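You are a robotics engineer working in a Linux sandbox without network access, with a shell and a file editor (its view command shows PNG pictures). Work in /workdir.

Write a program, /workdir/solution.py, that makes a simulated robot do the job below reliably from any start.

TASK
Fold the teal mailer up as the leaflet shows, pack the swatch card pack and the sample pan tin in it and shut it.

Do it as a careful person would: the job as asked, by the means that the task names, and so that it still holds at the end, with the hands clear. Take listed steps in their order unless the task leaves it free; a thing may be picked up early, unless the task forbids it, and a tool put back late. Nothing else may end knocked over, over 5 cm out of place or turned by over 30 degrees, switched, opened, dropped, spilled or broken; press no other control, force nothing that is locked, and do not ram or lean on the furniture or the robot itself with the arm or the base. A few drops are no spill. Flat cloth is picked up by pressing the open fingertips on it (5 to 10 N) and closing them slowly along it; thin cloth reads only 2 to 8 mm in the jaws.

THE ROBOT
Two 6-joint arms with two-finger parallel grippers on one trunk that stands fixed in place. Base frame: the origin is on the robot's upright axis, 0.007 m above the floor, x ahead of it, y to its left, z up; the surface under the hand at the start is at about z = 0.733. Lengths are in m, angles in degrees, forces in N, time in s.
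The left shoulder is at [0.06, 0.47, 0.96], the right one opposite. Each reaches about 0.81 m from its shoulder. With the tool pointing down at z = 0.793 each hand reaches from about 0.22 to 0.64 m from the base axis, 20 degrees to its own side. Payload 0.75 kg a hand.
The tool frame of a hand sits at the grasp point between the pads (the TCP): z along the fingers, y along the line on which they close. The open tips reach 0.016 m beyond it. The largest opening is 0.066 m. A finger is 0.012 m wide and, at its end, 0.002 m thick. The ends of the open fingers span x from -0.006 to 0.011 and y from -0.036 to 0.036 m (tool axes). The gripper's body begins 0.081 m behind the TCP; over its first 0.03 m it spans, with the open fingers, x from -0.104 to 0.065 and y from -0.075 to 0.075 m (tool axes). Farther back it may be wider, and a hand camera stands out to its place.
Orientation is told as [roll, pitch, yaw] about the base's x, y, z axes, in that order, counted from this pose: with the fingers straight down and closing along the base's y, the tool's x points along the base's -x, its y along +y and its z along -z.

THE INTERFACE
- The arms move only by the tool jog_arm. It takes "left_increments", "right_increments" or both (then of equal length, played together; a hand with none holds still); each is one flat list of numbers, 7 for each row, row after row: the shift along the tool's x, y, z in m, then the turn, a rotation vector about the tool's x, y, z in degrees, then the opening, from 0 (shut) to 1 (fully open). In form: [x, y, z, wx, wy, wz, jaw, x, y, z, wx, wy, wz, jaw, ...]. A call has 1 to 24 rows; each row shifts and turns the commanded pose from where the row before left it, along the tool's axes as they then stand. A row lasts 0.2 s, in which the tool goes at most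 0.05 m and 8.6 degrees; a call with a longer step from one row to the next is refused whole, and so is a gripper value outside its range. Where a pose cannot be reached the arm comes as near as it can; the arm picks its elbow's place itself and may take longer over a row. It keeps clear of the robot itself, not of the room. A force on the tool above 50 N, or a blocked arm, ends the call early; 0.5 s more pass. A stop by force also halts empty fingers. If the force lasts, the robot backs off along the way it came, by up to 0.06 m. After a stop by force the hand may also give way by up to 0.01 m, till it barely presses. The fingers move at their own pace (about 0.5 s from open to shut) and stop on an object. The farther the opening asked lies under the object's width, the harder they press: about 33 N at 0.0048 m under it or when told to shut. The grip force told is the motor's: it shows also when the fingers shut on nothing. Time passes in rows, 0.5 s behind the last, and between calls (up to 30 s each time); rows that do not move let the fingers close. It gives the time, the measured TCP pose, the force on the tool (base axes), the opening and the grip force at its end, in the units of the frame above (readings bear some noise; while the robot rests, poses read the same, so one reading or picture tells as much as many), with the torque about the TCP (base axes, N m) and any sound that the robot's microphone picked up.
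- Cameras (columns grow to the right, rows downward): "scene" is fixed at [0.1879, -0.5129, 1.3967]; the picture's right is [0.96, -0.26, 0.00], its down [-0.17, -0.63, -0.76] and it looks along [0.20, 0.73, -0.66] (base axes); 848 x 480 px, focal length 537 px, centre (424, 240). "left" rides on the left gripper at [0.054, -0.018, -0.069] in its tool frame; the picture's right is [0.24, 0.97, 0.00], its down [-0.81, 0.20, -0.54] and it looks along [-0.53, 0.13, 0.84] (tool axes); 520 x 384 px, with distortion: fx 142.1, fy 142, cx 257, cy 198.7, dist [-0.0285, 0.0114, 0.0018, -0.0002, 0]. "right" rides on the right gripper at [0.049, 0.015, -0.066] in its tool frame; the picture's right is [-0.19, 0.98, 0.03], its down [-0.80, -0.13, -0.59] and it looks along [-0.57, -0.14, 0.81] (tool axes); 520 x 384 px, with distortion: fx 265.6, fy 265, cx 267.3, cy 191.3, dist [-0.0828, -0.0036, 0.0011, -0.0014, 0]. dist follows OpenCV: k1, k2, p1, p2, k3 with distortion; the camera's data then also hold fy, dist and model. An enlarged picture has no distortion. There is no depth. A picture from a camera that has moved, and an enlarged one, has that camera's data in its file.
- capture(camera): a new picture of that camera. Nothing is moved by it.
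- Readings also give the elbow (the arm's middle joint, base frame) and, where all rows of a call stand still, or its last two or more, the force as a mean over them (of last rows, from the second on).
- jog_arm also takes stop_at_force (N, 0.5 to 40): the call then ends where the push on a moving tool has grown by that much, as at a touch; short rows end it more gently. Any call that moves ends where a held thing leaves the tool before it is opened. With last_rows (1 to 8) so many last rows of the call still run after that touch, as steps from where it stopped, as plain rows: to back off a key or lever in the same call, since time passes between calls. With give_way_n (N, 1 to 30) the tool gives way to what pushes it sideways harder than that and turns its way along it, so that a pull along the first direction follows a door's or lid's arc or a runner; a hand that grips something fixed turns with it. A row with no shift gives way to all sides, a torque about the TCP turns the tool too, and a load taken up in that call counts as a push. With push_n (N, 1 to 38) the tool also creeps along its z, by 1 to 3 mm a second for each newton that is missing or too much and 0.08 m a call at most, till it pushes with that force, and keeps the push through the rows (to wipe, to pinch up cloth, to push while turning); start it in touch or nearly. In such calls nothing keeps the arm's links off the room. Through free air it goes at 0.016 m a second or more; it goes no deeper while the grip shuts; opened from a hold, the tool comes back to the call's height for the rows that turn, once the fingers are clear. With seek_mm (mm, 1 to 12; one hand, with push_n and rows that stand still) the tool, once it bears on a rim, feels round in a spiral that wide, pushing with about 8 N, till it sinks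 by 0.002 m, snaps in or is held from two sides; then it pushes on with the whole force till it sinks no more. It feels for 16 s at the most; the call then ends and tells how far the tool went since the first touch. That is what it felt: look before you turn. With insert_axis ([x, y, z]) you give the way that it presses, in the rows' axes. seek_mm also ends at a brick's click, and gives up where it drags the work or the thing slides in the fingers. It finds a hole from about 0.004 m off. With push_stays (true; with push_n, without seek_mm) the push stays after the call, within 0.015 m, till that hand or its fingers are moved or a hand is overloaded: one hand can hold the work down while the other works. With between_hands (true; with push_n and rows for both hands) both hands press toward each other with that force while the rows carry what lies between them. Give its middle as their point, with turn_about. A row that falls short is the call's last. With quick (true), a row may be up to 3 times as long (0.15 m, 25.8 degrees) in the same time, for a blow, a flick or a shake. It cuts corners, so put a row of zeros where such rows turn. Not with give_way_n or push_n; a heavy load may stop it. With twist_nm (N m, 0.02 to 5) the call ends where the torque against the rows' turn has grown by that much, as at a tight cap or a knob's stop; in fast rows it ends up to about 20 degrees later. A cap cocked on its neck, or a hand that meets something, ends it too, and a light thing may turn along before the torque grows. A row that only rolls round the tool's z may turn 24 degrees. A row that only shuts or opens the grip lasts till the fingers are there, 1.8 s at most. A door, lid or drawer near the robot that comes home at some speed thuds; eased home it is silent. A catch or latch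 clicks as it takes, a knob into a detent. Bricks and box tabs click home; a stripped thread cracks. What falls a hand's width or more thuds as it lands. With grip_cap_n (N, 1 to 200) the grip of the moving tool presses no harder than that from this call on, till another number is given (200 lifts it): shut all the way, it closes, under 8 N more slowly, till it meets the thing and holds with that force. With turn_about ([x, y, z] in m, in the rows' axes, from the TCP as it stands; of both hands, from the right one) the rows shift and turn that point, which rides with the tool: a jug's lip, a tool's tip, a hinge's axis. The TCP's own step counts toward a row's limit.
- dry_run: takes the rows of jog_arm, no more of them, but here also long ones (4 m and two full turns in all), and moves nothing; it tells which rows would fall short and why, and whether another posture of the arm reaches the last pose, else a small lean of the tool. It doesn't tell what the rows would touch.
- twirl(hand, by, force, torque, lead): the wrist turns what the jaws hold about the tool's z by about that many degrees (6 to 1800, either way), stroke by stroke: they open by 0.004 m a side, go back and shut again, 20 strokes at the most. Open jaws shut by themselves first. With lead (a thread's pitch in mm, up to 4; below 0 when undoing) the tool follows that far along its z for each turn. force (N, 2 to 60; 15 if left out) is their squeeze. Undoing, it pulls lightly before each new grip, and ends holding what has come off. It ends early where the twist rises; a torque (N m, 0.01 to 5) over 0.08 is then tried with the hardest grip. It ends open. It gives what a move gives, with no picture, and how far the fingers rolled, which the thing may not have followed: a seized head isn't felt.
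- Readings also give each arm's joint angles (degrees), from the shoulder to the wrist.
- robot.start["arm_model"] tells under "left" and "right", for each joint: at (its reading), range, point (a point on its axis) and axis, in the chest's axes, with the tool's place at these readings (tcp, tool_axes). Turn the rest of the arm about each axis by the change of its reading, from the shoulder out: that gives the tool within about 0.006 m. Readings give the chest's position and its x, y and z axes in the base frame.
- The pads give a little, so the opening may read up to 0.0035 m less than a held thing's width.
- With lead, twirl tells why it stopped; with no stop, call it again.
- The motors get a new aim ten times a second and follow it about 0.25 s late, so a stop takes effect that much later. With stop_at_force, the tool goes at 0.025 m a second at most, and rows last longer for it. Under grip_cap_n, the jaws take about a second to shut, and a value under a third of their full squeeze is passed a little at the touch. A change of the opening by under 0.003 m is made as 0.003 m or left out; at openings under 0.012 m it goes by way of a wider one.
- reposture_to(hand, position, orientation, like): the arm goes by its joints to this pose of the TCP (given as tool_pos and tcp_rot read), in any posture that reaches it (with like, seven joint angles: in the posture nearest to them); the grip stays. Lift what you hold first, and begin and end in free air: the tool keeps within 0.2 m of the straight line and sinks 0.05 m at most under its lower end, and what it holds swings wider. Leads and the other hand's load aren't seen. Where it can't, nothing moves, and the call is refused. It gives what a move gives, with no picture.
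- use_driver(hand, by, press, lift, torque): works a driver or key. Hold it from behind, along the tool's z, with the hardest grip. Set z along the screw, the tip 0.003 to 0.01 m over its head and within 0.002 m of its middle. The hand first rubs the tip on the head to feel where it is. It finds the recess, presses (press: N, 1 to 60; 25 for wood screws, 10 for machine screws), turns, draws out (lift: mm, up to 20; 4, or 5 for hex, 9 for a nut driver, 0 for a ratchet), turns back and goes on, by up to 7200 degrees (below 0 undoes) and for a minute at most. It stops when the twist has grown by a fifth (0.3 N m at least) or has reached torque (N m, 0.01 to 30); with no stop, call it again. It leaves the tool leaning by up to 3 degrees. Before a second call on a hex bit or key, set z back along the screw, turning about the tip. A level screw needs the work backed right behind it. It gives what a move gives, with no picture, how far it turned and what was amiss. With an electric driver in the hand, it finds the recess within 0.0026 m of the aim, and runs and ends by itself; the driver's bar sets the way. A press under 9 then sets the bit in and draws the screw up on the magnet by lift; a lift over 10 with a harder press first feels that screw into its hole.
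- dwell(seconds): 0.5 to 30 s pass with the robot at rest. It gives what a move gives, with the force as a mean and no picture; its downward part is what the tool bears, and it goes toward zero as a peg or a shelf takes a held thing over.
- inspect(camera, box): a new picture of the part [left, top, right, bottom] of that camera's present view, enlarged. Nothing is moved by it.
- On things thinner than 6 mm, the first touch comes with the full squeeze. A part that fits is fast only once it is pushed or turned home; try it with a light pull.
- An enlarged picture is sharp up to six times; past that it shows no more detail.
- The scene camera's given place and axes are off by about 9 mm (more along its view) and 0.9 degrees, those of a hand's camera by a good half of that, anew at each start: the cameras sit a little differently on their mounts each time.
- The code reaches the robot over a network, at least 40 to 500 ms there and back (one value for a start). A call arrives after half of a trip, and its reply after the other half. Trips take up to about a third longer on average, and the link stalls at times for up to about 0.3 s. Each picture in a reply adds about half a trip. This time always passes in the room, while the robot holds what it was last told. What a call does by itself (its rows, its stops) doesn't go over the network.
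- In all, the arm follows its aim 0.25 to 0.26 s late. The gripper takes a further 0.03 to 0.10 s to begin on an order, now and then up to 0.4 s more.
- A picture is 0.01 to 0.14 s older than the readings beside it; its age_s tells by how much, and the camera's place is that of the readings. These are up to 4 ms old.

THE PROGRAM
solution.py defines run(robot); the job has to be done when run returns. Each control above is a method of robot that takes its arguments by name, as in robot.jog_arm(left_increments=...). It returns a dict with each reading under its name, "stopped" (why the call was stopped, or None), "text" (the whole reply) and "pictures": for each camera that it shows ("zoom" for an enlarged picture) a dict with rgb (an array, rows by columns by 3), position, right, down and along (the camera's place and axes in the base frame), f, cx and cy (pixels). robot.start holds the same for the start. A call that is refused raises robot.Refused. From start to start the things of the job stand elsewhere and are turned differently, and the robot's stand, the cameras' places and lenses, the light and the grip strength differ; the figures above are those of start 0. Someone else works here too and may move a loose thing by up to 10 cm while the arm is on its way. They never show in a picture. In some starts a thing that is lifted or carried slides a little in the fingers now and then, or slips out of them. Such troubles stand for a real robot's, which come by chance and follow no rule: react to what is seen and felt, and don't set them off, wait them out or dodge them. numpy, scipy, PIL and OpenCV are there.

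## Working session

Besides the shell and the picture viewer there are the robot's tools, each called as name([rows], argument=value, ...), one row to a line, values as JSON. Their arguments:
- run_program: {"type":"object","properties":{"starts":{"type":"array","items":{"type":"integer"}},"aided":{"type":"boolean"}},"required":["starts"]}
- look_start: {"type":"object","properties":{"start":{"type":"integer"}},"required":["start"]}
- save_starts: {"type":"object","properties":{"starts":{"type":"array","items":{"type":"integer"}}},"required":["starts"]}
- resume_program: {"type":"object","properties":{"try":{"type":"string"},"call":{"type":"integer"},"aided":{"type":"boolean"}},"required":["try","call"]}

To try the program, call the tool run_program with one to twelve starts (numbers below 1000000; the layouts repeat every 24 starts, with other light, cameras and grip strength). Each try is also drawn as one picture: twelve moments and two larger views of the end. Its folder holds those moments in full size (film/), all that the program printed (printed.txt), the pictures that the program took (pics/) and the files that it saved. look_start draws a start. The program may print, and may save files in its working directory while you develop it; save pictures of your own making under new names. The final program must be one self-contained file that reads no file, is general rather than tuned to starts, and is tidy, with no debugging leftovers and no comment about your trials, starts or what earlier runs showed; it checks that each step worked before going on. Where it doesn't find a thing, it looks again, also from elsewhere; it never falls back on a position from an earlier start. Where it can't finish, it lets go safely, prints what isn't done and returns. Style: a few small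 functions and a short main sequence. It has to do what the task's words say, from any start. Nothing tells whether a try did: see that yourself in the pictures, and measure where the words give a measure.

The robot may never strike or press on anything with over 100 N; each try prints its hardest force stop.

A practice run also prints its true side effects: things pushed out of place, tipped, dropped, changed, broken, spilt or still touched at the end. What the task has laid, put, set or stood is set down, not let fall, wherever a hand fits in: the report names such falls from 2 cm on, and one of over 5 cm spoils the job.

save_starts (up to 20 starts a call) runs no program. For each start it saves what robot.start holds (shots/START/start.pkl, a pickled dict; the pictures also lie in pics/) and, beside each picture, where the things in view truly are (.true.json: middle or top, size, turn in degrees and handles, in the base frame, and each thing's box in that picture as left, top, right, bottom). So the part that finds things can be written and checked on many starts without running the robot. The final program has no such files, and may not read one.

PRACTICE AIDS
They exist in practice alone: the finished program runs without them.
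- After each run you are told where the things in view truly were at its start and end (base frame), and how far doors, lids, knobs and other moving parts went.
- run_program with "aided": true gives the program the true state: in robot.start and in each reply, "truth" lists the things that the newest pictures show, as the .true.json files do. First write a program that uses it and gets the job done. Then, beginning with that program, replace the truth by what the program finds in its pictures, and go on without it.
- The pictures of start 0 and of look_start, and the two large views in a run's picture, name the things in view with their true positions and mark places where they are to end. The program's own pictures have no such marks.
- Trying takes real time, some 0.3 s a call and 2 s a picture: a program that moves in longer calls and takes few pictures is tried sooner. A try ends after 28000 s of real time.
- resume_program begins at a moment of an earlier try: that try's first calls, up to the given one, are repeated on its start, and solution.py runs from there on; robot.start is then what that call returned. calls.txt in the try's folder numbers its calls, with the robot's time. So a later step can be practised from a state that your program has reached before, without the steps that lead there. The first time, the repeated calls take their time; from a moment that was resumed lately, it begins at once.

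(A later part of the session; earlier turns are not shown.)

run_program(starts=[31216,57882,84548,111192,137864,164539,191191,217858,244514,271190,297861,324527])

```text
start 31216: the program ran to its end; ended at 2522 s after 772 calls; force stops 0; side effects: none; picture: runs/091_start31216/film.png
truly, at the start (base frame, m): teal mailer middle [0.315, 0.061, 0.736], turned -80.0 degrees; swatch card pack middle [0.42, -0.205, 0.742], turned 81.0 degrees; teal mailer inside top [0.319, 0.062, 0.737], turned -80.0 degrees; sample pan tin middle [0.36, 0.409, 0.744], turned 168.0 degrees; teal mailer right front ear middle [0.254, -0.053, 0.736], turned to -0.0 degrees (shut 90.0, open 0.0); teal mailer right outer wall middle [0.334, -0.05, 0.736], turned to -0.0 degrees (shut 90.0, open 0.0); teal mailer right wall top middle [0.339, -0.081, 0.736], turned to -0.0 degrees (shut 90.0, open 0.0); teal mailer right inner wall middle [0.345, -0.112, 0.736], turned to -0.0 degrees (shut 90.0, open 0.0); teal mailer front wall middle [0.236, 0.048, 0.736], turned to 0.0 degrees (shut 90.0, open 0.0); teal mailer right back ear middle [0.41, -0.026, 0.736], turned to 0.0 degrees (shut 90.0, open 0.0); teal mailer back wall middle [0.394, 0.075, 0.736], turned to -0.0 degrees (shut 90.0, open 0.0); teal mailer right lid wing middle [0.488, -0.003, 0.736], turned to 0.0 degrees (shut 90.0, open 0.0); teal mailer left front ear middle [0.22, 0.149, 0.736], turned to -0.0 degrees (shut 90.0, open 0.0); teal mailer left outer wall middle [0.296, 0.172, 0.736], turned to -0.0 degrees (shut 90.0, open 0.0); teal mailer lid middle [0.472, 0.088, 0.736], turned to -0.0 degrees (shut 90.0, open 0.0); teal mailer left back ear middle [0.375, 0.176, 0.736], turned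 to 0.0 degrees (shut 90.0, open 0.0)
truly, at the end (base frame, m): teal mailer middle [0.382, 0.008, 0.736], turned -88.0 degrees; swatch card pack middle [0.39, 0.047, 0.745], turned 175.0 degrees; teal mailer inside top [0.386, 0.008, 0.737], turned -88.0 degrees; sample pan tin middle [0.397, -0.014, 0.747], turned 1.0 degrees; teal mailer left wall top middle [0.38, 0.089, 0.794], turned to 91.7 degrees (shut 90.0, open 0.0); teal mailer right wall top middle [0.385, -0.072, 0.794], turned to 90.4 degrees (shut 90.0, open 0.0); teal mailer left front ear middle [0.351, 0.088, 0.764], turned to 89.4 degrees (shut 90.0, open 0.0); teal mailer left outer wall middle [0.38, 0.092, 0.765], turned to 89.5 degrees (shut 90.0, open 0.0); teal mailer left inner wall middle [0.38, 0.085, 0.765], turned to 87.6 degrees (shut 90.0, open 0.0); teal mailer right outer wall middle [0.385, -0.075, 0.765], turned to 89.5 degrees (shut 90.0, open 0.0); teal mailer right inner wall middle [0.384, -0.068, 0.765], turned to 88.8 degrees (shut 90.0, open 0.0); teal mailer right lid wing middle [0.385, -0.064, 0.77], turned to 89.9 degrees (shut 90.0, open 0.0)
truly, parts that move: teal mailer right front ear turns from 90 (shut) to 0 (open) degrees: -0 at the start, -18.7 to 151.3 on the way, 89.4 at the end; teal mailer right outer wall turns from 90 (shut) to 0 (open) degrees: -0 at the start, -1 to 90.9 on the way, 89.5 at the end; teal mailer right wall top turns from 90 (shut) to 0 (open) degrees: -0 at the start, -0 to 90.7 on the way, 90.4 at the end; teal mailer right inner wall turns from 90 (shut) to 0 (open) degrees: -0 at the start, -0.1 to 110.4 on the way, 88.8 at the end; teal mailer front wall turns from 90 (shut) to 0 (open) degrees: 0 at the start, 0 to 143 on the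 way, 89.3 at the end; teal mailer right back ear turns from 90 (shut) to 0 (open) degrees: 0 at the start, -18.5 to 142 on the way, 89.4 at the end; teal mailer back wall turns from 90 (shut) to 0 (open) degrees: -0 at the start, -0 to 91.3 on the way, 91.2 at the end; teal mailer right lid wing turns from 90 (shut) to 0 (open) degrees: 0 at the start, 0 to 150.4 on the way, 89.9 at the end

start 57882: the program ran to its end; ended at 2404 s after 730 calls; force stops 0; side effects: none; picture: runs/091_start57882/film.png
truly, at the start (base frame, m): teal mailer middle [0.337, 0.093, 0.75], turned -94.0 degrees; swatch card pack middle [0.36, -0.195, 0.757], turned 121.0 degrees; teal mailer inside top [0.341, 0.092, 0.751], turned -94.0 degrees; sample pan tin middle [0.474, 0.309, 0.758], turned -30.0 degrees; teal mailer right wall top middle [0.327, -0.052, 0.75], turned to -0.0 degrees (shut 90.0, open 0.0); teal mailer right outer wall middle [0.33, -0.02, 0.75], turned to -0.0 degrees (shut 90.0, open 0.0); teal mailer right inner wall middle [0.325, -0.083, 0.75], turned to -0.0 degrees (shut 90.0, open 0.0); teal mailer right front ear middle [0.251, -0.004, 0.75], turned to -0.0 degrees (shut 90.0, open 0.0); teal mailer right back ear middle [0.409, -0.015, 0.75], turned to 0.0 degrees (shut 90.0, open 0.0); teal mailer left inner wall middle [0.349, 0.269, 0.75], turned to -0.0 degrees (shut 90.0, open 0.0); teal mailer front wall middle [0.257, 0.098, 0.75], turned to 0.0 degrees (shut 90.0, open 0.0); teal mailer left wall top middle [0.347, 0.237, 0.75], turned to -0.0 degrees (shut 90.0, open 0.0); teal mailer left back ear middle [0.423, 0.189, 0.75], turned to 0.0 degrees (shut 90.0, open 0.0); teal mailer back wall middle [0.418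, 0.087, 0.75], turned to 0.0 degrees (shut 90.0, open 0.0); teal mailer left outer wall middle [0.345, 0.205, 0.75], turned to -0.0 degrees (shut 90.0, open 0.0); teal mailer left lid wing middle [0.503, 0.175, 0.75], turned to 0.0 degrees (shut 90.0, open 0.0)
truly, at the end (base frame, m): teal mailer middle [0.382, -0.005, 0.75], turned -87.0 degrees; swatch card pack middle [0.384, 0.018, 0.76], turned -177.0 degrees; sample pan tin middle [0.393, -0.045, 0.761], turned -167.0 degrees; teal mailer right wall top middle [0.385, -0.085, 0.808], turned to 93.8 degrees (shut 90.0, open 0.0); teal mailer left wall top middle [0.378, 0.075, 0.808], turned to 93.9 degrees (shut 90.0, open 0.0); teal mailer right front ear middle [0.356, -0.087, 0.778], turned to 89.4 degrees (shut 90.0, open 0.0); teal mailer right outer wall middle [0.386, -0.089, 0.779], turned to 89.5 degrees (shut 90.0, open 0.0); teal mailer right inner wall middle [0.385, -0.081, 0.779], turned to 85.5 degrees (shut 90.0, open 0.0); teal mailer right lid wing middle [0.386, -0.077, 0.785], turned to 89.0 degrees (shut 90.0, open 0.0); teal mailer left front ear middle [0.348, 0.073, 0.778], turned to 89.4 degrees (shut 90.0, open 0.0); teal mailer left outer wall middle [0.378, 0.078, 0.779], turned to 89.5 degrees (shut 90.0, open 0.0); teal mailer left inner wall middle [0.378, 0.071, 0.779], turned to 85.4 degrees (shut 90.0, open 0.0); teal mailer left lid wing middle [0.379, 0.067, 0.785], turned to 89.8 degrees (shut 90.0, open 0.0)
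truly, parts that move: teal mailer right wall top turns from 90 (shut) to 0 (open) degrees: -0 at the start, -0 to 94.5 on the way, 93.8 at the end; teal mailer right outer wall turns from 90 (shut) to 0 (open) degrees: -0 at the start, -0.1 to 90.5 on the way, 89.5 at the end; teal mailer right inner wall turns from 90 (shut) to 0 (open) degrees: -0 at the start, -0 to 110.5 on the way, 85.5 at the end; teal mailer right front ear turns from 90 (shut) to 0 (open) degrees: -0 at the start, -22.5 to 150.6 on the way, 89.4 at the end; teal mailer right back ear turns from 90 (shut) to 0 (open) degrees: 0 at the start, -22.1 to 142.8 on the way, 89.4 at the end; teal mailer left inner wall turns from 90 (shut) to 0 (open) degrees: -0 at the start, -0 to 109.9 on the way, 85.4 at the end; teal mailer front wall turns from 90 (shut) to 0 (open) degrees: 0 at the start, 0 to 144.5 on the way, 89.3 at the end; teal mailer left wall top turns from 90 (shut) to 0 (open) degrees: -0 at the start, -0 to 98.8 on the way, 93.9 at the end

start 84548: the program ran to its end; ended at 2430 s after 756 calls; force stops 1, the hardest at 50 N; side effects: none; picture: runs/091_start84548/film.png
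truly, at the start (base frame, m): teal mailer middle [0.377, 0.059, 0.745], turned -113.0 degrees; swatch card pack middle [0.409, -0.2, 0.752], turned -25.0 degrees; teal mailer inside top [0.381, 0.058, 0.746], turned -113.0 degrees; sample pan tin middle [0.305, 0.296, 0.752], turned -145.0 degrees; teal mailer right wall top middle [0.32, -0.074, 0.745], turned to -0.0 degrees (shut 90.0, open 0.0); teal mailer right front ear middle [0.264, -0.004, 0.745], turned to -0.0 degrees (shut 90.0, open 0.0); teal mailer right outer wall middle [0.333, -0.044, 0.745], turned to -0.0 degrees (shut 90.0, open 0.0); teal mailer right inner wall middle [0.308, -0.103, 0.745], turned to -0.0 degrees (shut 90.0, open 0.0); teal mailer left front ear middle [0.344, 0.184, 0.745], turned to -0.0 degrees (shut 90.0, open 0.0); teal mailer right back ear middle [0.41, -0.066, 0.745], turned to 0.0 degrees (shut 90.0, open 0.0); teal mailer front wall middle [0.303, 0.091, 0.745], turned to 0.0 degrees (shut 90.0, open 0.0); teal mailer left outer wall middle [0.421, 0.163, 0.745], turned to -0.0 degrees (shut 90.0, open 0.0); teal mailer left wall top middle [0.434, 0.193, 0.745], turned to -0.0 degrees (shut 90.0, open 0.0); teal mailer left inner wall middle [0.446, 0.221, 0.745], turned to -0.0 degrees (shut 90.0, open 0.0); teal mailer back wall middle [0.451, 0.028, 0.745], turned to -0.0 degrees (shut 90.0, open 0.0); teal mailer right lid wing middle [0.487, -0.089, 0.745], turned to 0.0 degrees (shut 90.0, open 0.0)
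truly, at the end (base frame, m): teal mailer middle [0.376, 0.003, 0.745], turned -87.0 degrees; teal mailer inside top [0.38, 0.003, 0.746], turned -87.0 degrees; sample pan tin middle [0.381, -0.021, 0.755], turned 1.0 degrees; teal mailer left wall top middle [0.372, 0.083, 0.803], turned to 93.3 degrees (shut 90.0, open 0.0); teal mailer right wall top middle [0.38, -0.078, 0.803], turned to 91.6 degrees (shut 90.0, open 0.0); teal mailer left outer wall middle [0.372, 0.086, 0.774], turned to 89.5 degrees (shut 90.0, open 0.0); teal mailer left front ear middle [0.343, 0.081, 0.773], turned to 89.4 degrees (shut 90.0, open 0.0); teal mailer right front ear middle [0.35, -0.079, 0.773], turned to 89.4 degrees (shut 90.0, open 0.0); teal mailer right outer wall middle [0.38, -0.081, 0.774], turned to 89.5 degrees (shut 90.0, open 0.0); teal mailer left inner wall middle [0.372, 0.079, 0.774], turned to 86.0 degrees (shut 90.0, open 0.0); teal mailer right inner wall middle [0.38, -0.074, 0.774], turned to 87.7 degrees (shut 90.0, open 0.0); teal mailer right lid wing middle [0.381, -0.069, 0.78], turned to 89.4 degrees (shut 90.0, open 0.0)
truly, parts that move: teal mailer right wall top turns from 90 (shut) to 0 (open) degrees: -0 at the start, -0 to 92 on the way, 91.6 at the end; teal mailer right front ear turns from 90 (shut) to 0 (open) degrees: -0 at the start, -24.5 to 148 on the way, 89.4 at the end; teal mailer right outer wall turns from 90 (shut) to 0 (open) degrees: -0 at the start, -1 to 90.7 on the way, 89.5 at the end; teal mailer right inner wall turns from 90 (shut) to 0 (open) degrees: -0 at the start, -0 to 109.2 on the way, 87.7 at the end; teal mailer left front ear turns from 90 (shut) to 0 (open) degrees: -0 at the start, -22.9 to 151 on the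 way, 89.4 at the end; teal mailer right back ear turns from 90 (shut) to 0 (open) degrees: 0 at the start, -23.3 to 140.7 on the way, 89.4 at the end; teal mailer front wall turns from 90 (shut) to 0 (open) degrees: 0 at the start, 0 to 145.2 on the way, 89.4 at the end; teal mailer left outer wall turns from 90 (shut) to 0 (open) degrees: -0 at the start, -0.1 to 90.6 on the way, 89.5 at the end

start 111192: the program ran to its end; ended at 2604 s after 885 calls; force stops 1, the hardest at 50 N; side effects: none; picture: runs/091_start111192/film.png
truly, at the start (base frame, m): teal mailer middle [0.358, 0.144, 0.734], turned -172.0 degrees; swatch card pack middle [0.449, -0.189, 0.741], turned 79.0 degrees; teal mailer inside top [0.359, 0.14, 0.736], turned -172.0 degrees; sample pan tin middle [0.442, 0.357, 0.742], turned 47.0 degrees; teal mailer lid middle [0.38, -0.014, 0.734], turned to -0.0 degrees (shut 90.0, open 0.0); teal mailer tuck flap middle [0.39, -0.089, 0.734], turned to -0.0 degrees (shut 90.0, open 0.0); teal mailer right lid wing middle [0.287, -0.027, 0.734], turned to 0.0 degrees (shut 90.0, open 0.0); teal mailer left front ear middle [0.449, 0.236, 0.734], turned to -0.0 degrees (shut 90.0, open 0.0); teal mailer back wall middle [0.369, 0.064, 0.734], turned to -0.0 degrees (shut 90.0, open 0.0); teal mailer right back ear middle [0.267, 0.052, 0.734], turned to 0.0 degrees (shut 90.0, open 0.0); teal mailer left lid wing middle [0.472, -0.002, 0.734], turned to 0.0 degrees (shut 90.0, open 0.0); teal mailer front wall middle [0.348, 0.223, 0.734], turned to 0.0 degrees (shut 90.0, open 0.0); teal mailer left back ear middle [0.47, 0.079, 0.734], turned to 0.0 degrees (shut 90.0, open 0.0); teal mailer left wall top middle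 [0.502, 0.163, 0.734], turned to -0.0 degrees (shut 90.0, open 0.0); teal mailer left outer wall middle [0.47, 0.159, 0.734], turned to -0.0 degrees (shut 90.0, open 0.0); teal mailer left inner wall middle [0.533, 0.167, 0.734], turned to -0.0 degrees (shut 90.0, open 0.0)
truly, at the end (base frame, m): teal mailer middle [0.387, -0.02, 0.734], turned -89.0 degrees; swatch card pack middle [0.391, 0.002, 0.744], turned 1.0 degrees; teal mailer inside top [0.391, -0.02, 0.736], turned -89.0 degrees; sample pan tin middle [0.396, -0.059, 0.745], turned -172.0 degrees; teal mailer right wall top middle [0.388, -0.101, 0.792], turned to 92.3 degrees (shut 90.0, open 0.0); teal mailer right front ear middle [0.359, -0.101, 0.762], turned to 89.4 degrees (shut 90.0, open 0.0); teal mailer right outer wall middle [0.388, -0.104, 0.763], turned to 89.5 degrees (shut 90.0, open 0.0); teal mailer right lid wing middle [0.388, -0.093, 0.771], turned to 88.9 degrees (shut 90.0, open 0.0); teal mailer right inner wall middle [0.388, -0.097, 0.764], turned to 86.9 degrees (shut 90.0, open 0.0); teal mailer left wall top middle [0.386, 0.06, 0.792], turned to 94.2 degrees (shut 90.0, open 0.0); teal mailer left outer wall middle [0.386, 0.063, 0.763], turned to 89.5 degrees (shut 90.0, open 0.0); teal mailer left lid wing middle [0.386, 0.052, 0.771], turned to 88.9 degrees (shut 90.0, open 0.0); teal mailer left inner wall middle [0.386, 0.056, 0.764], turned to 85.1 degrees (shut 90.0, open 0.0); teal mailer lid middle [0.387, -0.02, 0.792], turned to 89.1 degrees (shut 90.0, open 0.0)
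truly, parts that move: teal mailer lid turns from 90 (shut) to 0 (open) degrees: -0 at the start, -4 to 89.1 on the way, 89.1 at the end; teal mailer tuck flap turns from 90 (shut) to 0 (open) degrees: -0 at the start, -0 to 113.6 on the way, 90.5 at the end; teal mailer right lid wing turns from 90 (shut) to 0 (open) degrees: 0 at the start, 0 to 151 on the way, 88.9 at the end; teal mailer left front ear turns from 90 (shut) to 0 (open) degrees: -0 at the start, -22.1 to 148.4 on the way, 89.4 at the end; teal mailer back wall turns from 90 (shut) to 0 (open) degrees: -0 at the start, -0 to 91.3 on the way, 91.3 at the end; teal mailer right back ear turns from 90 (shut) to 0 (open) degrees: 0 at the start, -22.2 to 140.6 on the way, 89.4 at the end; teal mailer left lid wing turns from 90 (shut) to 0 (open) degrees: 0 at the start, 0 to 152.5 on the way, 88.9 at the end; teal mailer front wall turns from 90 (shut) to 0 (open) degrees: 0 at the start, 0 to 144.9 on the way, 89.1 at the end

start 137864: the program ran to its end; ended at 2481 s after 766 calls; force stops 0; side effects: none; picture: runs/091_start137864/film.png
truly, at the start (base frame, m): teal mailer middle [0.336, 0.084, 0.737], turned -64.0 degrees; swatch card pack middle [0.517, -0.28, 0.744], turned 97.0 degrees; teal mailer inside top [0.34, 0.086, 0.739], turned -64.0 degrees; sample pan tin middle [0.352, 0.35, 0.745], turned 108.0 degrees; teal mailer right front ear middle [0.311, -0.043, 0.737], turned to -0.0 degrees (shut 90.0, open 0.0); teal mailer right inner wall middle [0.414, -0.074, 0.737], turned to -0.0 degrees (shut 90.0, open 0.0); teal mailer right wall top middle [0.4, -0.046, 0.737], turned to -0.0 degrees (shut 90.0, open 0.0); teal mailer right outer wall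 middle [0.386, -0.017, 0.737], turned to -0.0 degrees (shut 90.0, open 0.0); teal mailer left back ear middle [0.362, 0.211, 0.737], turned to 0.0 degrees (shut 90.0, open 0.0); teal mailer front wall middle [0.264, 0.048, 0.737], turned to 0.0 degrees (shut 90.0, open 0.0); teal mailer left outer wall middle [0.286, 0.185, 0.737], turned to -0.0 degrees (shut 90.0, open 0.0); teal mailer left wall top middle [0.272, 0.214, 0.737], turned to -0.0 degrees (shut 90.0, open 0.0); teal mailer right back ear middle [0.452, 0.027, 0.737], turned to 0.0 degrees (shut 90.0, open 0.0); teal mailer left inner wall middle [0.258, 0.242, 0.737], turned to -0.0 degrees (shut 90.0, open 0.0); teal mailer left lid wing middle [0.438, 0.238, 0.737], turned to 0.0 degrees (shut 90.0, open 0.0); teal mailer back wall middle [0.408, 0.12, 0.737], turned to -0.0 degrees (shut 90.0, open 0.0)
truly, at the end (base frame, m): teal mailer middle [0.379, 0.006, 0.737], turned -85.0 degrees; swatch card pack middle [0.383, 0.029, 0.747], turned 4.0 degrees; teal mailer inside top [0.383, 0.006, 0.739], turned -85.0 degrees; sample pan tin middle [0.389, -0.034, 0.748], turned 13.0 degrees; teal mailer left wall top middle [0.372, 0.086, 0.795], turned to 92.8 degrees (shut 90.0, open 0.0); teal mailer right wall top middle [0.386, -0.074, 0.795], turned to 93.1 degrees (shut 90.0, open 0.0); teal mailer left outer wall middle [0.372, 0.089, 0.767], turned to 89.5 degrees (shut 90.0, open 0.0); teal mailer left front ear middle [0.343, 0.083, 0.765], turned to 89.4 degrees (shut 90.0, open 0.0); teal mailer left inner wall middle [0.373, 0.082, 0.767], turned to 86.5 degrees (shut 90.0, open 0.0); teal mailer right outer wall middle [0.386, -0.077, 0.767], turned to 89.5 degrees (shut 90.0, open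 0.0); teal mailer right inner wall middle [0.385, -0.07, 0.767], turned to 86.2 degrees (shut 90.0, open 0.0); teal mailer right lid wing middle [0.386, -0.066, 0.772], turned to 88.9 degrees (shut 90.0, open 0.0)
truly, parts that move: teal mailer right front ear turns from 90 (shut) to 0 (open) degrees: -0 at the start, -22.5 to 148.3 on the way, 89.4 at the end; teal mailer right inner wall turns from 90 (shut) to 0 (open) degrees: -0 at the start, -0 to 110.4 on the way, 86.2 at the end; teal mailer right wall top turns from 90 (shut) to 0 (open) degrees: -0 at the start, -0 to 93.8 on the way, 93.1 at the end; teal mailer right outer wall turns from 90 (shut) to 0 (open) degrees: -0 at the start, -0.8 to 90.5 on the way, 89.5 at the end; teal mailer left back ear turns from 90 (shut) to 0 (open) degrees: 0 at the start, -21.1 to 136.2 on the way, 89.4 at the end; teal mailer front wall turns from 90 (shut) to 0 (open) degrees: 0 at the start, 0 to 144.5 on the way, 89.3 at the end; teal mailer left outer wall turns from 90 (shut) to 0 (open) degrees: -0 at the start, -0.1 to 90.5 on the way, 89.5 at the end; teal mailer left wall top turns from 90 (shut) to 0 (open) degrees: -0 at the start, -0 to 98.7 on the way, 92.8 at the end

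start 164539: the program ran to its end; ended at 2441 s after 842 calls; force stops 0; side effects: none; picture: runs/091_start164539/film.png
truly, at the start (base frame, m): teal mailer middle [0.337, -0.177, 0.738], turned -93.0 degrees; swatch card pack middle [0.353, -0.456, 0.745], turned -44.0 degrees; teal mailer inside top [0.341, -0.177, 0.739], turned -93.0 degrees; sample pan tin middle [0.499, 0.104, 0.746], turned -135.0 degrees; teal mailer left wall top middle [0.343, -0.032, 0.738], turned to -0.0 degrees (shut 90.0, open 0.0); teal mailer left inner wall middle [0.345, -0.001, 0.738], turned to -0.0 degrees (shut 90.0, open 0.0); teal mailer left front ear middle [0.262, -0.071, 0.738], turned to -0.0 degrees (shut 90.0, open 0.0); teal mailer left outer wall middle [0.342, -0.065, 0.738], turned to -0.0 degrees (shut 90.0, open 0.0); teal mailer left back ear middle [0.42, -0.078, 0.738], turned to 0.0 degrees (shut 90.0, open 0.0); teal mailer front wall middle [0.257, -0.174, 0.738], turned to 0.0 degrees (shut 90.0, open 0.0); teal mailer back wall middle [0.418, -0.181, 0.738], turned to -0.0 degrees (shut 90.0, open 0.0); teal mailer left lid wing middle [0.501, -0.091, 0.738], turned to 0.0 degrees (shut 90.0, open 0.0); teal mailer right inner wall middle [0.329, -0.353, 0.738], turned to -0.0 degrees (shut 90.0, open 0.0); teal mailer right wall top middle [0.331, -0.322, 0.738], turned to -0.0 degrees (shut 90.0, open 0.0); teal mailer right outer wall middle [0.332, -0.289, 0.738], turned to -0.0 degrees (shut 90.0, open 0.0); teal mailer right back ear middle [0.412, -0.283, 0.738], turned to 0.0 degrees (shut 90.0, open 0.0)
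truly, at the end (base frame, m): teal mailer middle [0.385, 0.004, 0.738], turned -88.0 degrees; teal mailer inside top [0.389, 0.004, 0.739], turned -88.0 degrees; sample pan tin middle [0.393, -0.017, 0.749], turned -178.0 degrees; teal mailer left wall top middle [0.382, 0.084, 0.796], turned to 90.5 degrees (shut 90.0, open 0.0); teal mailer right wall top middle [0.388, -0.076, 0.796], turned to 91.2 degrees (shut 90.0, open 0.0); teal mailer left front ear middle [0.352, 0.083, 0.765], turned to 89.4 degrees (shut 90.0, open 0.0); teal mailer left outer wall middle [0.381, 0.088, 0.767], turned to 89.5 degrees (shut 90.0, open 0.0); teal mailer left inner wall middle [0.382, 0.08, 0.767], turned to 88.8 degrees (shut 90.0, open 0.0); teal mailer left lid wing middle [0.383, 0.076, 0.772], turned to 88.9 degrees (shut 90.0, open 0.0); teal mailer right front ear middle [0.359, -0.077, 0.765], turned to 89.4 degrees (shut 90.0, open 0.0); teal mailer right outer wall middle [0.389, -0.079, 0.767], turned to 89.5 degrees (shut 90.0, open 0.0); teal mailer right inner wall middle [0.388, -0.072, 0.767], turned to 88.1 degrees (shut 90.0, open 0.0); teal mailer right lid wing middle [0.389, -0.068, 0.772], turned to 89.6 degrees (shut 90.0, open 0.0)
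truly, parts that move: teal mailer left wall top turns from 90 (shut) to 0 (open) degrees: -0 at the start, -0.1 to 90.7 on the way, 90.5 at the end; teal mailer left inner wall turns from 90 (shut) to 0 (open) degrees: -0 at the start, -0.1 to 110.3 on the way, 88.8 at the end; teal mailer left front ear turns from 90 (shut) to 0 (open) degrees: -0 at the start, -19.9 to 147.5 on the way, 89.4 at the end; teal mailer left outer wall turns from 90 (shut) to 0 (open) degrees: -0 at the start, -0 to 90.5 on the way, 89.5 at the end; teal mailer left back ear turns from 90 (shut) to 0 (open) degrees: 0 at the start, -18.8 to 134.8 on the way, 89.4 at the end; teal mailer front wall turns from 90 (shut) to 0 (open) degrees: 0 at the start, 0 to 143.8 on the way, 89.3 at the end; teal mailer back wall turns from 90 (shut) to 0 (open) degrees: -0 at the start, -0 to 91.3 on the way, 91.1 at the end; teal mailer left lid wing turns from 90 (shut) to 0 (open) degrees: 0 at the start, 0 to 150 on the way, 88.9 at the end

start 191191: the program ran to its end; ended at 2532 s after 778 calls; force stops 0; side effects: none; picture: runs/091_start191191/film.png
truly, at the start (base frame, m): teal mailer middle [0.362, 0.011, 0.744], turned -96.0 degrees; swatch card pack middle [0.258, -0.29, 0.751], turned 25.0 degrees; teal mailer inside top [0.366, 0.011, 0.746], turned -96.0 degrees; sample pan tin middle [0.347, 0.31, 0.752], turned -67.0 degrees; teal mailer right inner wall middle [0.343, -0.164, 0.744], turned to -0.0 degrees (shut 90.0, open 0.0); teal mailer right wall top middle [0.346, -0.133, 0.744], turned to -0.0 degrees (shut 90.0, open 0.0); teal mailer right outer wall middle [0.35, -0.101, 0.744], turned to -0.0 degrees (shut 90.0, open 0.0); teal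 mailer right back ear middle [0.43, -0.099, 0.744], turned to 0.0 degrees (shut 90.0, open 0.0); teal mailer right front ear middle [0.272, -0.082, 0.744], turned to -0.0 degrees (shut 90.0, open 0.0); teal mailer right lid wing middle [0.511, -0.098, 0.744], turned to 0.0 degrees (shut 90.0, open 0.0); teal mailer back wall middle [0.442, 0.003, 0.744], turned to -0.0 degrees (shut 90.0, open 0.0); teal mailer front wall middle [0.282, 0.02, 0.744], turned to 0.0 degrees (shut 90.0, open 0.0); teal mailer lid middle [0.521, -0.006, 0.744], turned to -0.0 degrees (shut 90.0, open 0.0); teal mailer left front ear middle [0.294, 0.121, 0.744], turned to -0.0 degrees (shut 90.0, open 0.0); teal mailer left outer wall middle [0.374, 0.123, 0.744], turned to -0.0 degrees (shut 90.0, open 0.0); teal mailer left wall top middle [0.378, 0.155, 0.744], turned to -0.0 degrees (shut 90.0, open 0.0)
truly, at the end (base frame, m): teal mailer middle [0.369, 0.004, 0.744], turned -89.0 degrees; swatch card pack middle [0.377, 0.043, 0.754], turned 174.0 degrees; sample pan tin middle [0.374, -0.016, 0.755], turned -179.0 degrees; teal mailer left wall top middle [0.367, 0.084, 0.802], turned to 93.8 degrees (shut 90.0, open 0.0); teal mailer right wall top middle [0.371, -0.077, 0.802], turned to 89.6 degrees (shut 90.0, open 0.0); teal mailer left front ear middle [0.337, 0.083, 0.772], turned to 89.4 degrees (shut 90.0, open 0.0); teal mailer left outer wall middle [0.367, 0.087, 0.773], turned to 89.5 degrees (shut 90.0, open 0.0); teal mailer left inner wall middle [0.367, 0.08, 0.774], turned to 85.5 degrees (shut 90.0, open 0.0); teal mailer right outer wall middle [0.371, -0.08, 0.773], turned to 89.5 degrees (shut 90.0, open 0.0); teal mailer right inner wall middle [0.37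, -0.073, 0.774], turned to 89.7 degrees (shut 90.0, open 0.0); teal mailer right lid wing middle [0.371, -0.069, 0.779], turned to 89.3 degrees (shut 90.0, open 0.0)
truly, parts that move: teal mailer right inner wall turns from 90 (shut) to 0 (open) degrees: -0 at the start, -0 to 110.3 on the way, 89.7 at the end; teal mailer right wall top turns from 90 (shut) to 0 (open) degrees: -0 at the start, -0 to 89.9 on the way, 89.6 at the end; teal mailer right outer wall turns from 90 (shut) to 0 (open) degrees: -0 at the start, -1.1 to 90.7 on the way, 89.5 at the end; teal mailer right back ear turns from 90 (shut) to 0 (open) degrees: 0 at the start, -21.1 to 141.1 on the way, 89.4 at the end; teal mailer right front ear turns from 90 (shut) to 0 (open) degrees: -0 at the start, -22.1 to 150.3 on the way, 89.4 at the end; teal mailer right lid wing turns from 90 (shut) to 0 (open) degrees: 0 at the start, 0 to 149.5 on the way, 89.3 at the end; teal mailer back wall turns from 90 (shut) to 0 (open) degrees: -0 at the start, -0 to 91.3 on the way, 91.2 at the end; teal mailer front wall turns from 90 (shut) to 0 (open) degrees: 0 at the start, 0 to 144.4 on the way, 89.3 at the end

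start 217858: the program ran to its end; ended at 2666 s after 836 calls; force stops 0; side effects: none; picture: runs/091_start217858/film.png
truly, at the start (base frame, m): teal mailer middle [0.31, -0.201, 0.735], turned -111.0 degrees; swatch card pack middle [0.302, -0.486, 0.742], turned -29.0 degrees; teal mailer inside top [0.314, -0.202, 0.736], turned -111.0 degrees; sample pan tin middle [0.345, 0.137, 0.743], turned 31.0 degrees; teal mailer left front ear middle [0.272, -0.077, 0.735], turned to -0.0 degrees (shut 90.0, open 0.0); teal mailer left wall top middle [0.361, -0.065, 0.735], turned to -0.0 degrees (shut 90.0, open 0.0); teal mailer left inner wall middle [0.373, -0.036, 0.735], turned to -0.0 degrees (shut 90.0, open 0.0); teal mailer left outer wall middle [0.35, -0.096, 0.735], turned to -0.0 degrees (shut 90.0, open 0.0); teal mailer front wall middle [0.235, -0.173, 0.735], turned to 0.0 degrees (shut 90.0, open 0.0); teal mailer left back ear middle [0.42, -0.133, 0.735], turned to 0.0 degrees (shut 90.0, open 0.0); teal mailer back wall middle [0.386, -0.229, 0.735], turned to -0.0 degrees (shut 90.0, open 0.0); teal mailer left lid wing middle [0.493, -0.17, 0.735], turned to 0.0 degrees (shut 90.0, open 0.0); teal mailer right inner wall middle [0.248, -0.366, 0.735], turned to -0.0 degrees (shut 90.0, open 0.0); teal mailer right front ear middle [0.2, -0.269, 0.735], turned to -0.0 degrees (shut 90.0, open 0.0); teal mailer right wall top middle [0.259, -0.336, 0.735], turned to -0.0 degrees (shut 90.0, open 0.0); teal mailer right outer wall middle [0.271, -0.306, 0.735], turned to -0.0 degrees (shut 90.0, open 0.0)
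truly, at the end (base frame, m): teal mailer middle [0.374, -0.002, 0.735], turned -85.0 degrees; swatch card pack middle [0.386, 0.02, 0.745], turned -176.0 degrees; teal mailer inside top [0.378, -0.002, 0.736], turned -85.0 degrees; sample pan tin middle [0.388, -0.043, 0.746], turned -170.0 degrees; teal mailer left wall top middle [0.367, 0.078, 0.793], turned to 90.8 degrees (shut 90.0, open 0.0); teal mailer right wall top middle [0.381, -0.082, 0.793], turned to 90.4 degrees (shut 90.0, open 0.0); teal mailer right front ear middle [0.351, -0.085, 0.763], turned to 89.4 degrees (shut 90.0, open 0.0); teal mailer left outer wall middle [0.367, 0.081, 0.764], turned to 89.5 degrees (shut 90.0, open 0.0); teal mailer right outer wall middle [0.381, -0.086, 0.764], turned to 89.5 degrees (shut 90.0, open 0.0); teal mailer left front ear middle [0.338, 0.075, 0.763], turned to 89.4 degrees (shut 90.0, open 0.0); teal mailer left inner wall middle [0.367, 0.074, 0.765], turned to 88.5 degrees (shut 90.0, open 0.0); teal mailer right inner wall middle [0.38, -0.078, 0.765], turned to 88.9 degrees (shut 90.0, open 0.0); teal mailer right lid wing middle [0.381, -0.074, 0.77], turned to 88.9 degrees (shut 90.0, open 0.0); mailer leaflet middle [0.676, -0.282, 0.866], turned -98.0 degrees
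truly, parts that move: teal mailer left front ear turns from 90 (shut) to 0 (open) degrees: -0 at the start, -17.1 to 147 on the way, 89.4 at the end; teal mailer left wall top turns from 90 (shut) to 0 (open) degrees: -0 at the start, -0.3 to 97.5 on the way, 90.8 at the end; teal mailer left inner wall turns from 90 (shut) to 0 (open) degrees: -0 at the start, -0 to 110.2 on the way, 88.5 at the end; teal mailer left outer wall turns from 90 (shut) to 0 (open) degrees: -0 at the start, -0 to 90.5 on the way, 89.5 at the end; teal mailer front wall turns from 90 (shut) to 0 (open) degrees: 0 at the start, 0 to 142.3 on the way, 89.4 at the end; teal mailer left back ear turns from 90 (shut) to 0 (open) degrees: 0 at the start, -15.7 to 135.5 on the way, 89.4 at the end; teal mailer back wall turns from 90 (shut) to 0 (open) degrees: -0 at the start, -0.3 to 91.3 on the way, 91 at the end; teal mailer left lid wing turns from 90 (shut) to 0 (open) degrees: 0 at the start, 0 to 149.7 on the way, 89.4 at the end

start 244514: the program ran to its end; ended at 2677 s after 910 calls; force stops 0; side effects: none; picture: runs/091_start244514/film.png
truly, at the start (base frame, m): teal mailer middle [0.408, -0.107, 0.732], turned -176.0 degrees; swatch card pack middle [0.268, -0.359, 0.74], turned -142.0 degrees; teal mailer inside top [0.408, -0.111, 0.734], turned -176.0 degrees; sample pan tin middle [0.622, 0.142, 0.739], turned -36.0 degrees; teal mailer tuck flap middle [0.424, -0.342, 0.732], turned to -0.0 degrees (shut 90.0, open 0.0); teal mailer lid middle [0.419, -0.267, 0.732], turned to -0.0 degrees (shut 90.0, open 0.0); teal mailer left lid wing middle [0.512, -0.261, 0.732], turned to 0.0 degrees (shut 90.0, open 0.0); teal mailer right lid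 wing middle [0.326, -0.273, 0.732], turned to 0.0 degrees (shut 90.0, open 0.0); teal mailer back wall middle [0.413, -0.188, 0.732], turned to -0.0 degrees (shut 90.0, open 0.0); teal mailer left back ear middle [0.515, -0.179, 0.732], turned to 0.0 degrees (shut 90.0, open 0.0); teal mailer right back ear middle [0.311, -0.193, 0.732], turned to 0.0 degrees (shut 90.0, open 0.0); teal mailer left outer wall middle [0.52, -0.1, 0.732], turned to -0.0 degrees (shut 90.0, open 0.0); teal mailer left wall top middle [0.552, -0.098, 0.732], turned to -0.0 degrees (shut 90.0, open 0.0); teal mailer right outer wall middle [0.296, -0.115, 0.732], turned to -0.0 degrees (shut 90.0, open 0.0); mailer leaflet middle [0.772, -0.228, 0.864], turned -105.0 degrees; teal mailer left inner wall middle [0.584, -0.096, 0.732], turned to -0.0 degrees (shut 90.0, open 0.0)
truly, at the end (base frame, m): teal mailer middle [0.39, 0.007, 0.732], turned -89.0 degrees; teal mailer inside top [0.394, 0.007, 0.734], turned -89.0 degrees; sample pan tin middle [0.394, -0.023, 0.742], turned 0.0 degrees; teal mailer left wall top middle [0.388, 0.087, 0.79], turned to 93.7 degrees (shut 90.0, open 0.0); teal mailer right wall top middle [0.391, -0.073, 0.79], turned to 89.9 degrees (shut 90.0, open 0.0); teal mailer left front ear middle [0.359, 0.087, 0.76], turned to 89.4 degrees (shut 90.0, open 0.0); teal mailer left outer wall middle [0.388, 0.091, 0.762], turned to 89.5 degrees (shut 90.0, open 0.0); teal mailer left inner wall middle [0.389, 0.084, 0.762], turned to 85.6 degrees (shut 90.0, open 0.0); teal mailer left lid wing middle [0.39, 0.079, 0.767], turned to 90.0 degrees (shut 90.0, open 0.0); teal mailer right outer wall middle [0.391, -0.076, 0.762], turned to 89.5 degrees (shut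 90.0, open 0.0); teal mailer right inner wall middle [0.391, -0.069, 0.762], turned to 89.3 degrees (shut 90.0, open 0.0); teal mailer right lid wing middle [0.392, -0.065, 0.767], turned to 88.9 degrees (shut 90.0, open 0.0)
truly, parts that move: teal mailer tuck flap turns from 90 (shut) to 0 (open) degrees: -0 at the start, -0 to 112.7 on the way, 88 at the end; teal mailer lid turns from 90 (shut) to 0 (open) degrees: -0 at the start, -2.4 to 91.5 on the way, 91.5 at the end; teal mailer left lid wing turns from 90 (shut) to 0 (open) degrees: 0 at the start, 0 to 150.6 on the way, 90 at the end; teal mailer right lid wing turns from 90 (shut) to 0 (open) degrees: 0 at the start, 0 to 149.5 on the way, 88.9 at the end; teal mailer back wall turns from 90 (shut) to 0 (open) degrees: -0 at the start, -0 to 91.3 on the way, 91.2 at the end; teal mailer left back ear turns from 90 (shut) to 0 (open) degrees: 0 at the start, -20 to 135.8 on the way, 89.4 at the end; teal mailer right back ear turns from 90 (shut) to 0 (open) degrees: 0 at the start, -21.1 to 140.1 on the way, 89.4 at the end; teal mailer left outer wall turns from 90 (shut) to 0 (open) degrees: -0 at the start, -0 to 90.5 on the way, 89.5 at the end

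start 271190: the program ran to its end; ended at 2827 s after 886 calls; force stops 0; side effects: none; picture: runs/091_start271190/film.png
truly, at the start (base frame, m): teal mailer middle [0.343, 0.018, 0.745], turned -103.0 degrees; swatch card pack middle [0.311, -0.278, 0.752], turned 29.0 degrees; teal mailer inside top [0.347, 0.017, 0.747], turned -103.0 degrees; sample pan tin middle [0.331, 0.344, 0.753], turned -103.0 degrees; teal mailer right inner wall middle [0.303, -0.154, 0.745], turned to -0.0 degrees (shut 90.0, open 0.0); teal mailer right wall top middle [0.31, -0.123, 0.745], turned to -0.0 degrees (shut 90.0, open 0.0); teal mailer right outer wall middle [0.317, -0.092, 0.745], turned to -0.0 degrees (shut 90.0, open 0.0); teal mailer right back ear middle [0.397, -0.099, 0.745], turned to 0.0 degrees (shut 90.0, open 0.0); teal mailer right front ear middle [0.243, -0.064, 0.745], turned to -0.0 degrees (shut 90.0, open 0.0); teal mailer right lid wing middle [0.477, -0.109, 0.745], turned to 0.0 degrees (shut 90.0, open 0.0); teal mailer left front ear middle [0.289, 0.136, 0.745], turned to -0.0 degrees (shut 90.0, open 0.0); teal mailer left wall top middle [0.375, 0.159, 0.745], turned to -0.0 degrees (shut 90.0, open 0.0); teal mailer left outer wall middle [0.368, 0.128, 0.745], turned to -0.0 degrees (shut 90.0, open 0.0); teal mailer left inner wall middle [0.382, 0.19, 0.745], turned to -0.0 degrees (shut 90.0, open 0.0); teal mailer back wall middle [0.421, 0.0, 0.745], turned to -0.0 degrees (shut 90.0, open 0.0); teal mailer front wall middle [0.265, 0.036, 0.745], turned to 0.0 degrees (shut 90.0, open 0.0)
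truly, at the end (base frame, m): teal mailer middle [0.38, -0.007, 0.745], turned -87.0 degrees; teal mailer inside top [0.384, -0.006, 0.747], turned -87.0 degrees; sample pan tin middle [0.384, -0.029, 0.756], turned -176.0 degrees; teal mailer right wall top middle [0.384, -0.087, 0.803], turned to 93.0 degrees (shut 90.0, open 0.0); teal mailer left wall top middle [0.375, 0.073, 0.803], turned to 92.0 degrees (shut 90.0, open 0.0); teal mailer right front ear middle [0.355, -0.088, 0.773], turned to 89.4 degrees (shut 90.0, open 0.0); teal mailer right outer wall middle [0.385, -0.09, 0.774], turned to 89.5 degrees (shut 90.0, open 0.0); teal mailer right lid wing middle [0.384, -0.079, 0.782], turned to 88.9 degrees (shut 90.0, open 0.0); teal mailer right inner wall middle [0.384, -0.083, 0.775], turned to 86.3 degrees (shut 90.0, open 0.0); teal mailer left outer wall middle [0.375, 0.077, 0.774], turned to 89.5 degrees (shut 90.0, open 0.0); teal mailer left lid wing middle [0.376, 0.066, 0.782], turned to 88.9 degrees (shut 90.0, open 0.0); teal mailer left inner wall middle [0.376, 0.07, 0.775], turned to 87.3 degrees (shut 90.0, open 0.0)
truly, parts that move: teal mailer right inner wall turns from 90 (shut) to 0 (open) degrees: -0 at the start, -0 to 109.9 on the way, 86.3 at the end; teal mailer right wall top turns from 90 (shut) to 0 (open) degrees: -0 at the start, -0 to 93.4 on the way, 93 at the end; teal mailer right outer wall turns from 90 (shut) to 0 (open) degrees: -0 at the start, -0.1 to 90.6 on the way, 89.5 at the end; teal mailer right back ear turns from 90 (shut) to 0 (open) degrees: 0 at the start, -23.1 to 140 on the way, 89.4 at the end; teal mailer right front ear turns from 90 (shut) to 0 (open) degrees: -0 at the start, -26.5 to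 145.5 on the way, 89.4 at the end; teal mailer right lid wing turns from 90 (shut) to 0 (open) degrees: 0 at the start, 0 to 151.4 on the way, 88.9 at the end; teal mailer left front ear turns from 90 (shut) to 0 (open) degrees: -0 at the start, -23.4 to 145.5 on the way, 89.4 at the end; teal mailer left wall top turns from 90 (shut) to 0 (open) degrees: -0 at the start, -0.1 to 98.5 on the way, 92 at the end

start 297861: the program ran to its end; ended at 3326 s after 1052 calls; force stops 0; side effects: none; picture: runs/091_start297861/film.png
truly, at the start (base frame, m): teal mailer middle [0.358, -0.025, 0.736], turned -93.0 degrees; swatch card pack middle [0.292, -0.304, 0.743], turned -6.0 degrees; teal mailer inside top [0.362, -0.025, 0.738], turned -93.0 degrees; sample pan tin middle [0.502, 0.189, 0.744], turned -78.0 degrees; teal mailer right inner wall middle [0.348, -0.201, 0.736], turned to 0.0 degrees (shut 90.0, open 0.0); teal mailer right wall top middle [0.35, -0.169, 0.736], turned to 0.0 degrees (shut 90.0, open 0.0); teal mailer right outer wall middle [0.352, -0.137, 0.736], turned to -0.0 degrees (shut 90.0, open 0.0); teal mailer right back ear middle [0.431, -0.132, 0.736], turned to 0.0 degrees (shut 90.0, open 0.0); teal mailer left front ear middle [0.285, 0.082, 0.736], turned to 0.0 degrees (shut 90.0, open 0.0); teal mailer front wall middle [0.278, -0.02, 0.736], turned to 0.0 degrees (shut 90.0, open 0.0); teal mailer left outer wall middle [0.365, 0.087, 0.736], turned to -0.0 degrees (shut 90.0, open 0.0); teal mailer left wall top middle [0.367, 0.12, 0.736], turned to -0.0 degrees (shut 90.0, open 0.0); teal mailer right lid wing middle [0.512, -0.127, 0.736], turned to 0.0 degrees (shut 90.0, open 0.0); teal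 mailer right front ear middle [0.273, -0.123, 0.736], turned to -0.0 degrees (shut 90.0, open 0.0); teal mailer left inner wall middle [0.368, 0.151, 0.736], turned to -0.0 degrees (shut 90.0, open 0.0); teal mailer left back ear middle [0.443, 0.073, 0.736], turned to 0.0 degrees (shut 90.0, open 0.0)
truly, at the end (base frame, m): teal mailer middle [0.38, -0.009, 0.736], turned -93.0 degrees; swatch card pack middle [0.292, -0.304, 0.743], turned -6.0 degrees; teal mailer inside top [0.384, -0.01, 0.738], turned -93.0 degrees; sample pan tin middle [0.593, 0.268, 0.744], turned 0.0 degrees; teal mailer left inner wall middle [0.389, 0.167, 0.737], turned to -0.1 degrees (shut 90.0, open 0.0); teal mailer left wall top middle [0.388, 0.135, 0.737], turned to -0.1 degrees (shut 90.0, open 0.0); teal mailer left lid wing middle [0.454, 0.08, 0.843], turned to -0.0 degrees (shut 90.0, open 0.0); teal mailer left outer wall middle [0.386, 0.103, 0.737], turned to 0.3 degrees (shut 90.0, open 0.0); teal mailer left back ear middle [0.418, 0.072, 0.767], turned to 80.3 degrees (shut 90.0, open 0.0); teal mailer left front ear middle [0.353, 0.073, 0.765], turned to 88.2 degrees (shut 90.0, open 0.0); teal mailer lid middle [0.449, -0.013, 0.843], turned to -0.2 degrees (shut 90.0, open 0.0); teal mailer front wall middle [0.326, -0.006, 0.765], turned to 86.3 degrees (shut 90.0, open 0.0); teal mailer tuck flap middle [0.461, -0.014, 0.917], turned to -0.5 degrees (shut 90.0, open 0.0); teal mailer back wall middle [0.436, -0.013, 0.765], turned to 80.6 degrees (shut 90.0, open 0.0); teal mailer right front ear middle [0.344, -0.088, 0.765], turned to 88.2 degrees (shut 90.0, open 0.0); teal mailer right inner wall middle [0.374, -0.101, 0.796], turned to 69.0 degrees (shut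 90.0, open 0.0)
truly, parts that move: teal mailer right inner wall turns from 90 (shut) to 0 (open) degrees: 0 at the start, 0 to 118.9 on the way, 69 at the end; teal mailer right wall top turns from 90 (shut) to 0 (open) degrees: 0 at the start, 0 to 76.6 on the way, 44.5 at the end; teal mailer right outer wall turns from 90 (shut) to 0 (open) degrees: -0 at the start, -0.3 to 90.8 on the way, 51.4 at the end; teal mailer right back ear turns from 90 (shut) to 0 (open) degrees: 0 at the start, -21.3 to 127.2 on the way, 79 at the end; teal mailer left front ear turns from 90 (shut) to 0 (open) degrees: 0 at the start, -21.3 to 148.3 on the way, 88.2 at the end; teal mailer front wall turns from 90 (shut) to 0 (open) degrees: 0 at the start, -0.2 to 144.5 on the way, 86.3 at the end; teal mailer left outer wall turns from 90 (shut) to 0 (open) degrees: -0 at the start, -0 to 0.9 on the way, 0.3 at the end; teal mailer left wall top turns from 90 (shut) to 0 (open) degrees: -0 at the start, -0.1 to -0 on the way, -0.1 at the end
Stopped: the step 'roll side' didn't work. Not done: fold sides, pack, crease lid, shut.

start 324527: the program ran to its end; ended at 2631 s after 967 calls; force stops 0; side effects: none; picture: runs/091_start324527/film.png
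truly, at the start (base frame, m): teal mailer middle [0.37, 0.098, 0.749], turned -97.0 degrees; swatch card pack middle [0.332, -0.267, 0.756], turned 110.0 degrees; teal mailer inside top [0.374, 0.097, 0.751], turned -97.0 degrees; sample pan tin middle [0.589, 0.262, 0.758], turned -125.0 degrees; teal mailer right inner wall middle [0.349, -0.077, 0.749], turned to -0.0 degrees (shut 90.0, open 0.0); teal mailer right wall top middle [0.353, -0.046, 0.749], turned to -0.0 degrees (shut 90.0, open 0.0); teal mailer right outer wall middle [0.357, -0.014, 0.749], turned to -0.0 degrees (shut 90.0, open 0.0); teal mailer right front ear middle [0.279, 0.006, 0.749], turned to -0.0 degrees (shut 90.0, open 0.0); teal mailer right back ear middle [0.436, -0.013, 0.749], turned to 0.0 degrees (shut 90.0, open 0.0); teal mailer left outer wall middle [0.383, 0.21, 0.749], turned to -0.0 degrees (shut 90.0, open 0.0); teal mailer left wall top middle [0.387, 0.242, 0.749], turned to -0.0 degrees (shut 90.0, open 0.0); teal mailer left front ear middle [0.303, 0.209, 0.749], turned to -0.0 degrees (shut 90.0, open 0.0); teal mailer right lid wing middle [0.518, -0.013, 0.749], turned to 0.0 degrees (shut 90.0, open 0.0); teal mailer left inner wall middle [0.391, 0.273, 0.749], turned to -0.0 degrees (shut 90.0, open 0.0); teal mailer front wall middle [0.29, 0.107, 0.749], turned to -0.0 degrees (shut 90.0, open 0.0); teal mailer left back ear middle [0.46, 0.19, 0.749], turned to 0.0 degrees (shut 90.0, open 0.0)
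truly, at the end (base frame, m): teal mailer middle [0.386, 0.008, 0.749], turned -87.0 degrees; swatch card pack middle [0.392, 0.048, 0.759], turned 176.0 degrees; sample pan tin middle [0.394, -0.011, 0.761], turned -178.0 degrees; teal mailer left wall top middle [0.382, 0.088, 0.807], turned to 91.7 degrees (shut 90.0, open 0.0); teal mailer right wall top middle [0.39, -0.072, 0.807], turned to 91.5 degrees (shut 90.0, open 0.0); teal mailer left front ear middle [0.353, 0.087, 0.777], turned to 89.4 degrees (shut 90.0, open 0.0); teal mailer left outer wall middle [0.382, 0.092, 0.779], turned to 89.5 degrees (shut 90.0, open 0.0); teal mailer left inner wall middle [0.382, 0.085, 0.779], turned to 87.6 degrees (shut 90.0, open 0.0); teal mailer right outer wall middle [0.39, -0.075, 0.779], turned to 89.5 degrees (shut 90.0, open 0.0); teal mailer right inner wall middle [0.389, -0.068, 0.779], turned to 87.8 degrees (shut 90.0, open 0.0); teal mailer right lid wing middle [0.39, -0.064, 0.784], turned to 88.9 degrees (shut 90.0, open 0.0)
truly, parts that move: teal mailer right inner wall turns from 90 (shut) to 0 (open) degrees: -0 at the start, -0.1 to 110.5 on the way, 87.8 at the end; teal mailer right wall top turns from 90 (shut) to 0 (open) degrees: -0 at the start, -0 to 91.7 on the way, 91.5 at the end; teal mailer right outer wall turns from 90 (shut) to 0 (open) degrees: -0 at the start, -1 to 90.9 on the way, 89.5 at the end; teal mailer right front ear turns from 90 (shut) to 0 (open) degrees: -0 at the start, -16.3 to 151.6 on the way, 89.4 at the end; teal mailer right back ear turns from 90 (shut) to 0 (open) degrees: 0 at the start, -18.5 to 142.2 on the way, 89.4 at the end; teal mailer left outer wall turns from 90 (shut) to 0 (open) degrees: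 -0 at the start, -0 to 90.5 on the way, 89.5 at the end; teal mailer left wall top turns from 90 (shut) to 0 (open) degrees: -0 at the start, -0 to 98.9 on the way, 91.7 at the end; teal mailer left front ear turns from 90 (shut) to 0 (open) degrees: -0 at the start, -17 to 150.2 on the way, 89.4 at the end
```

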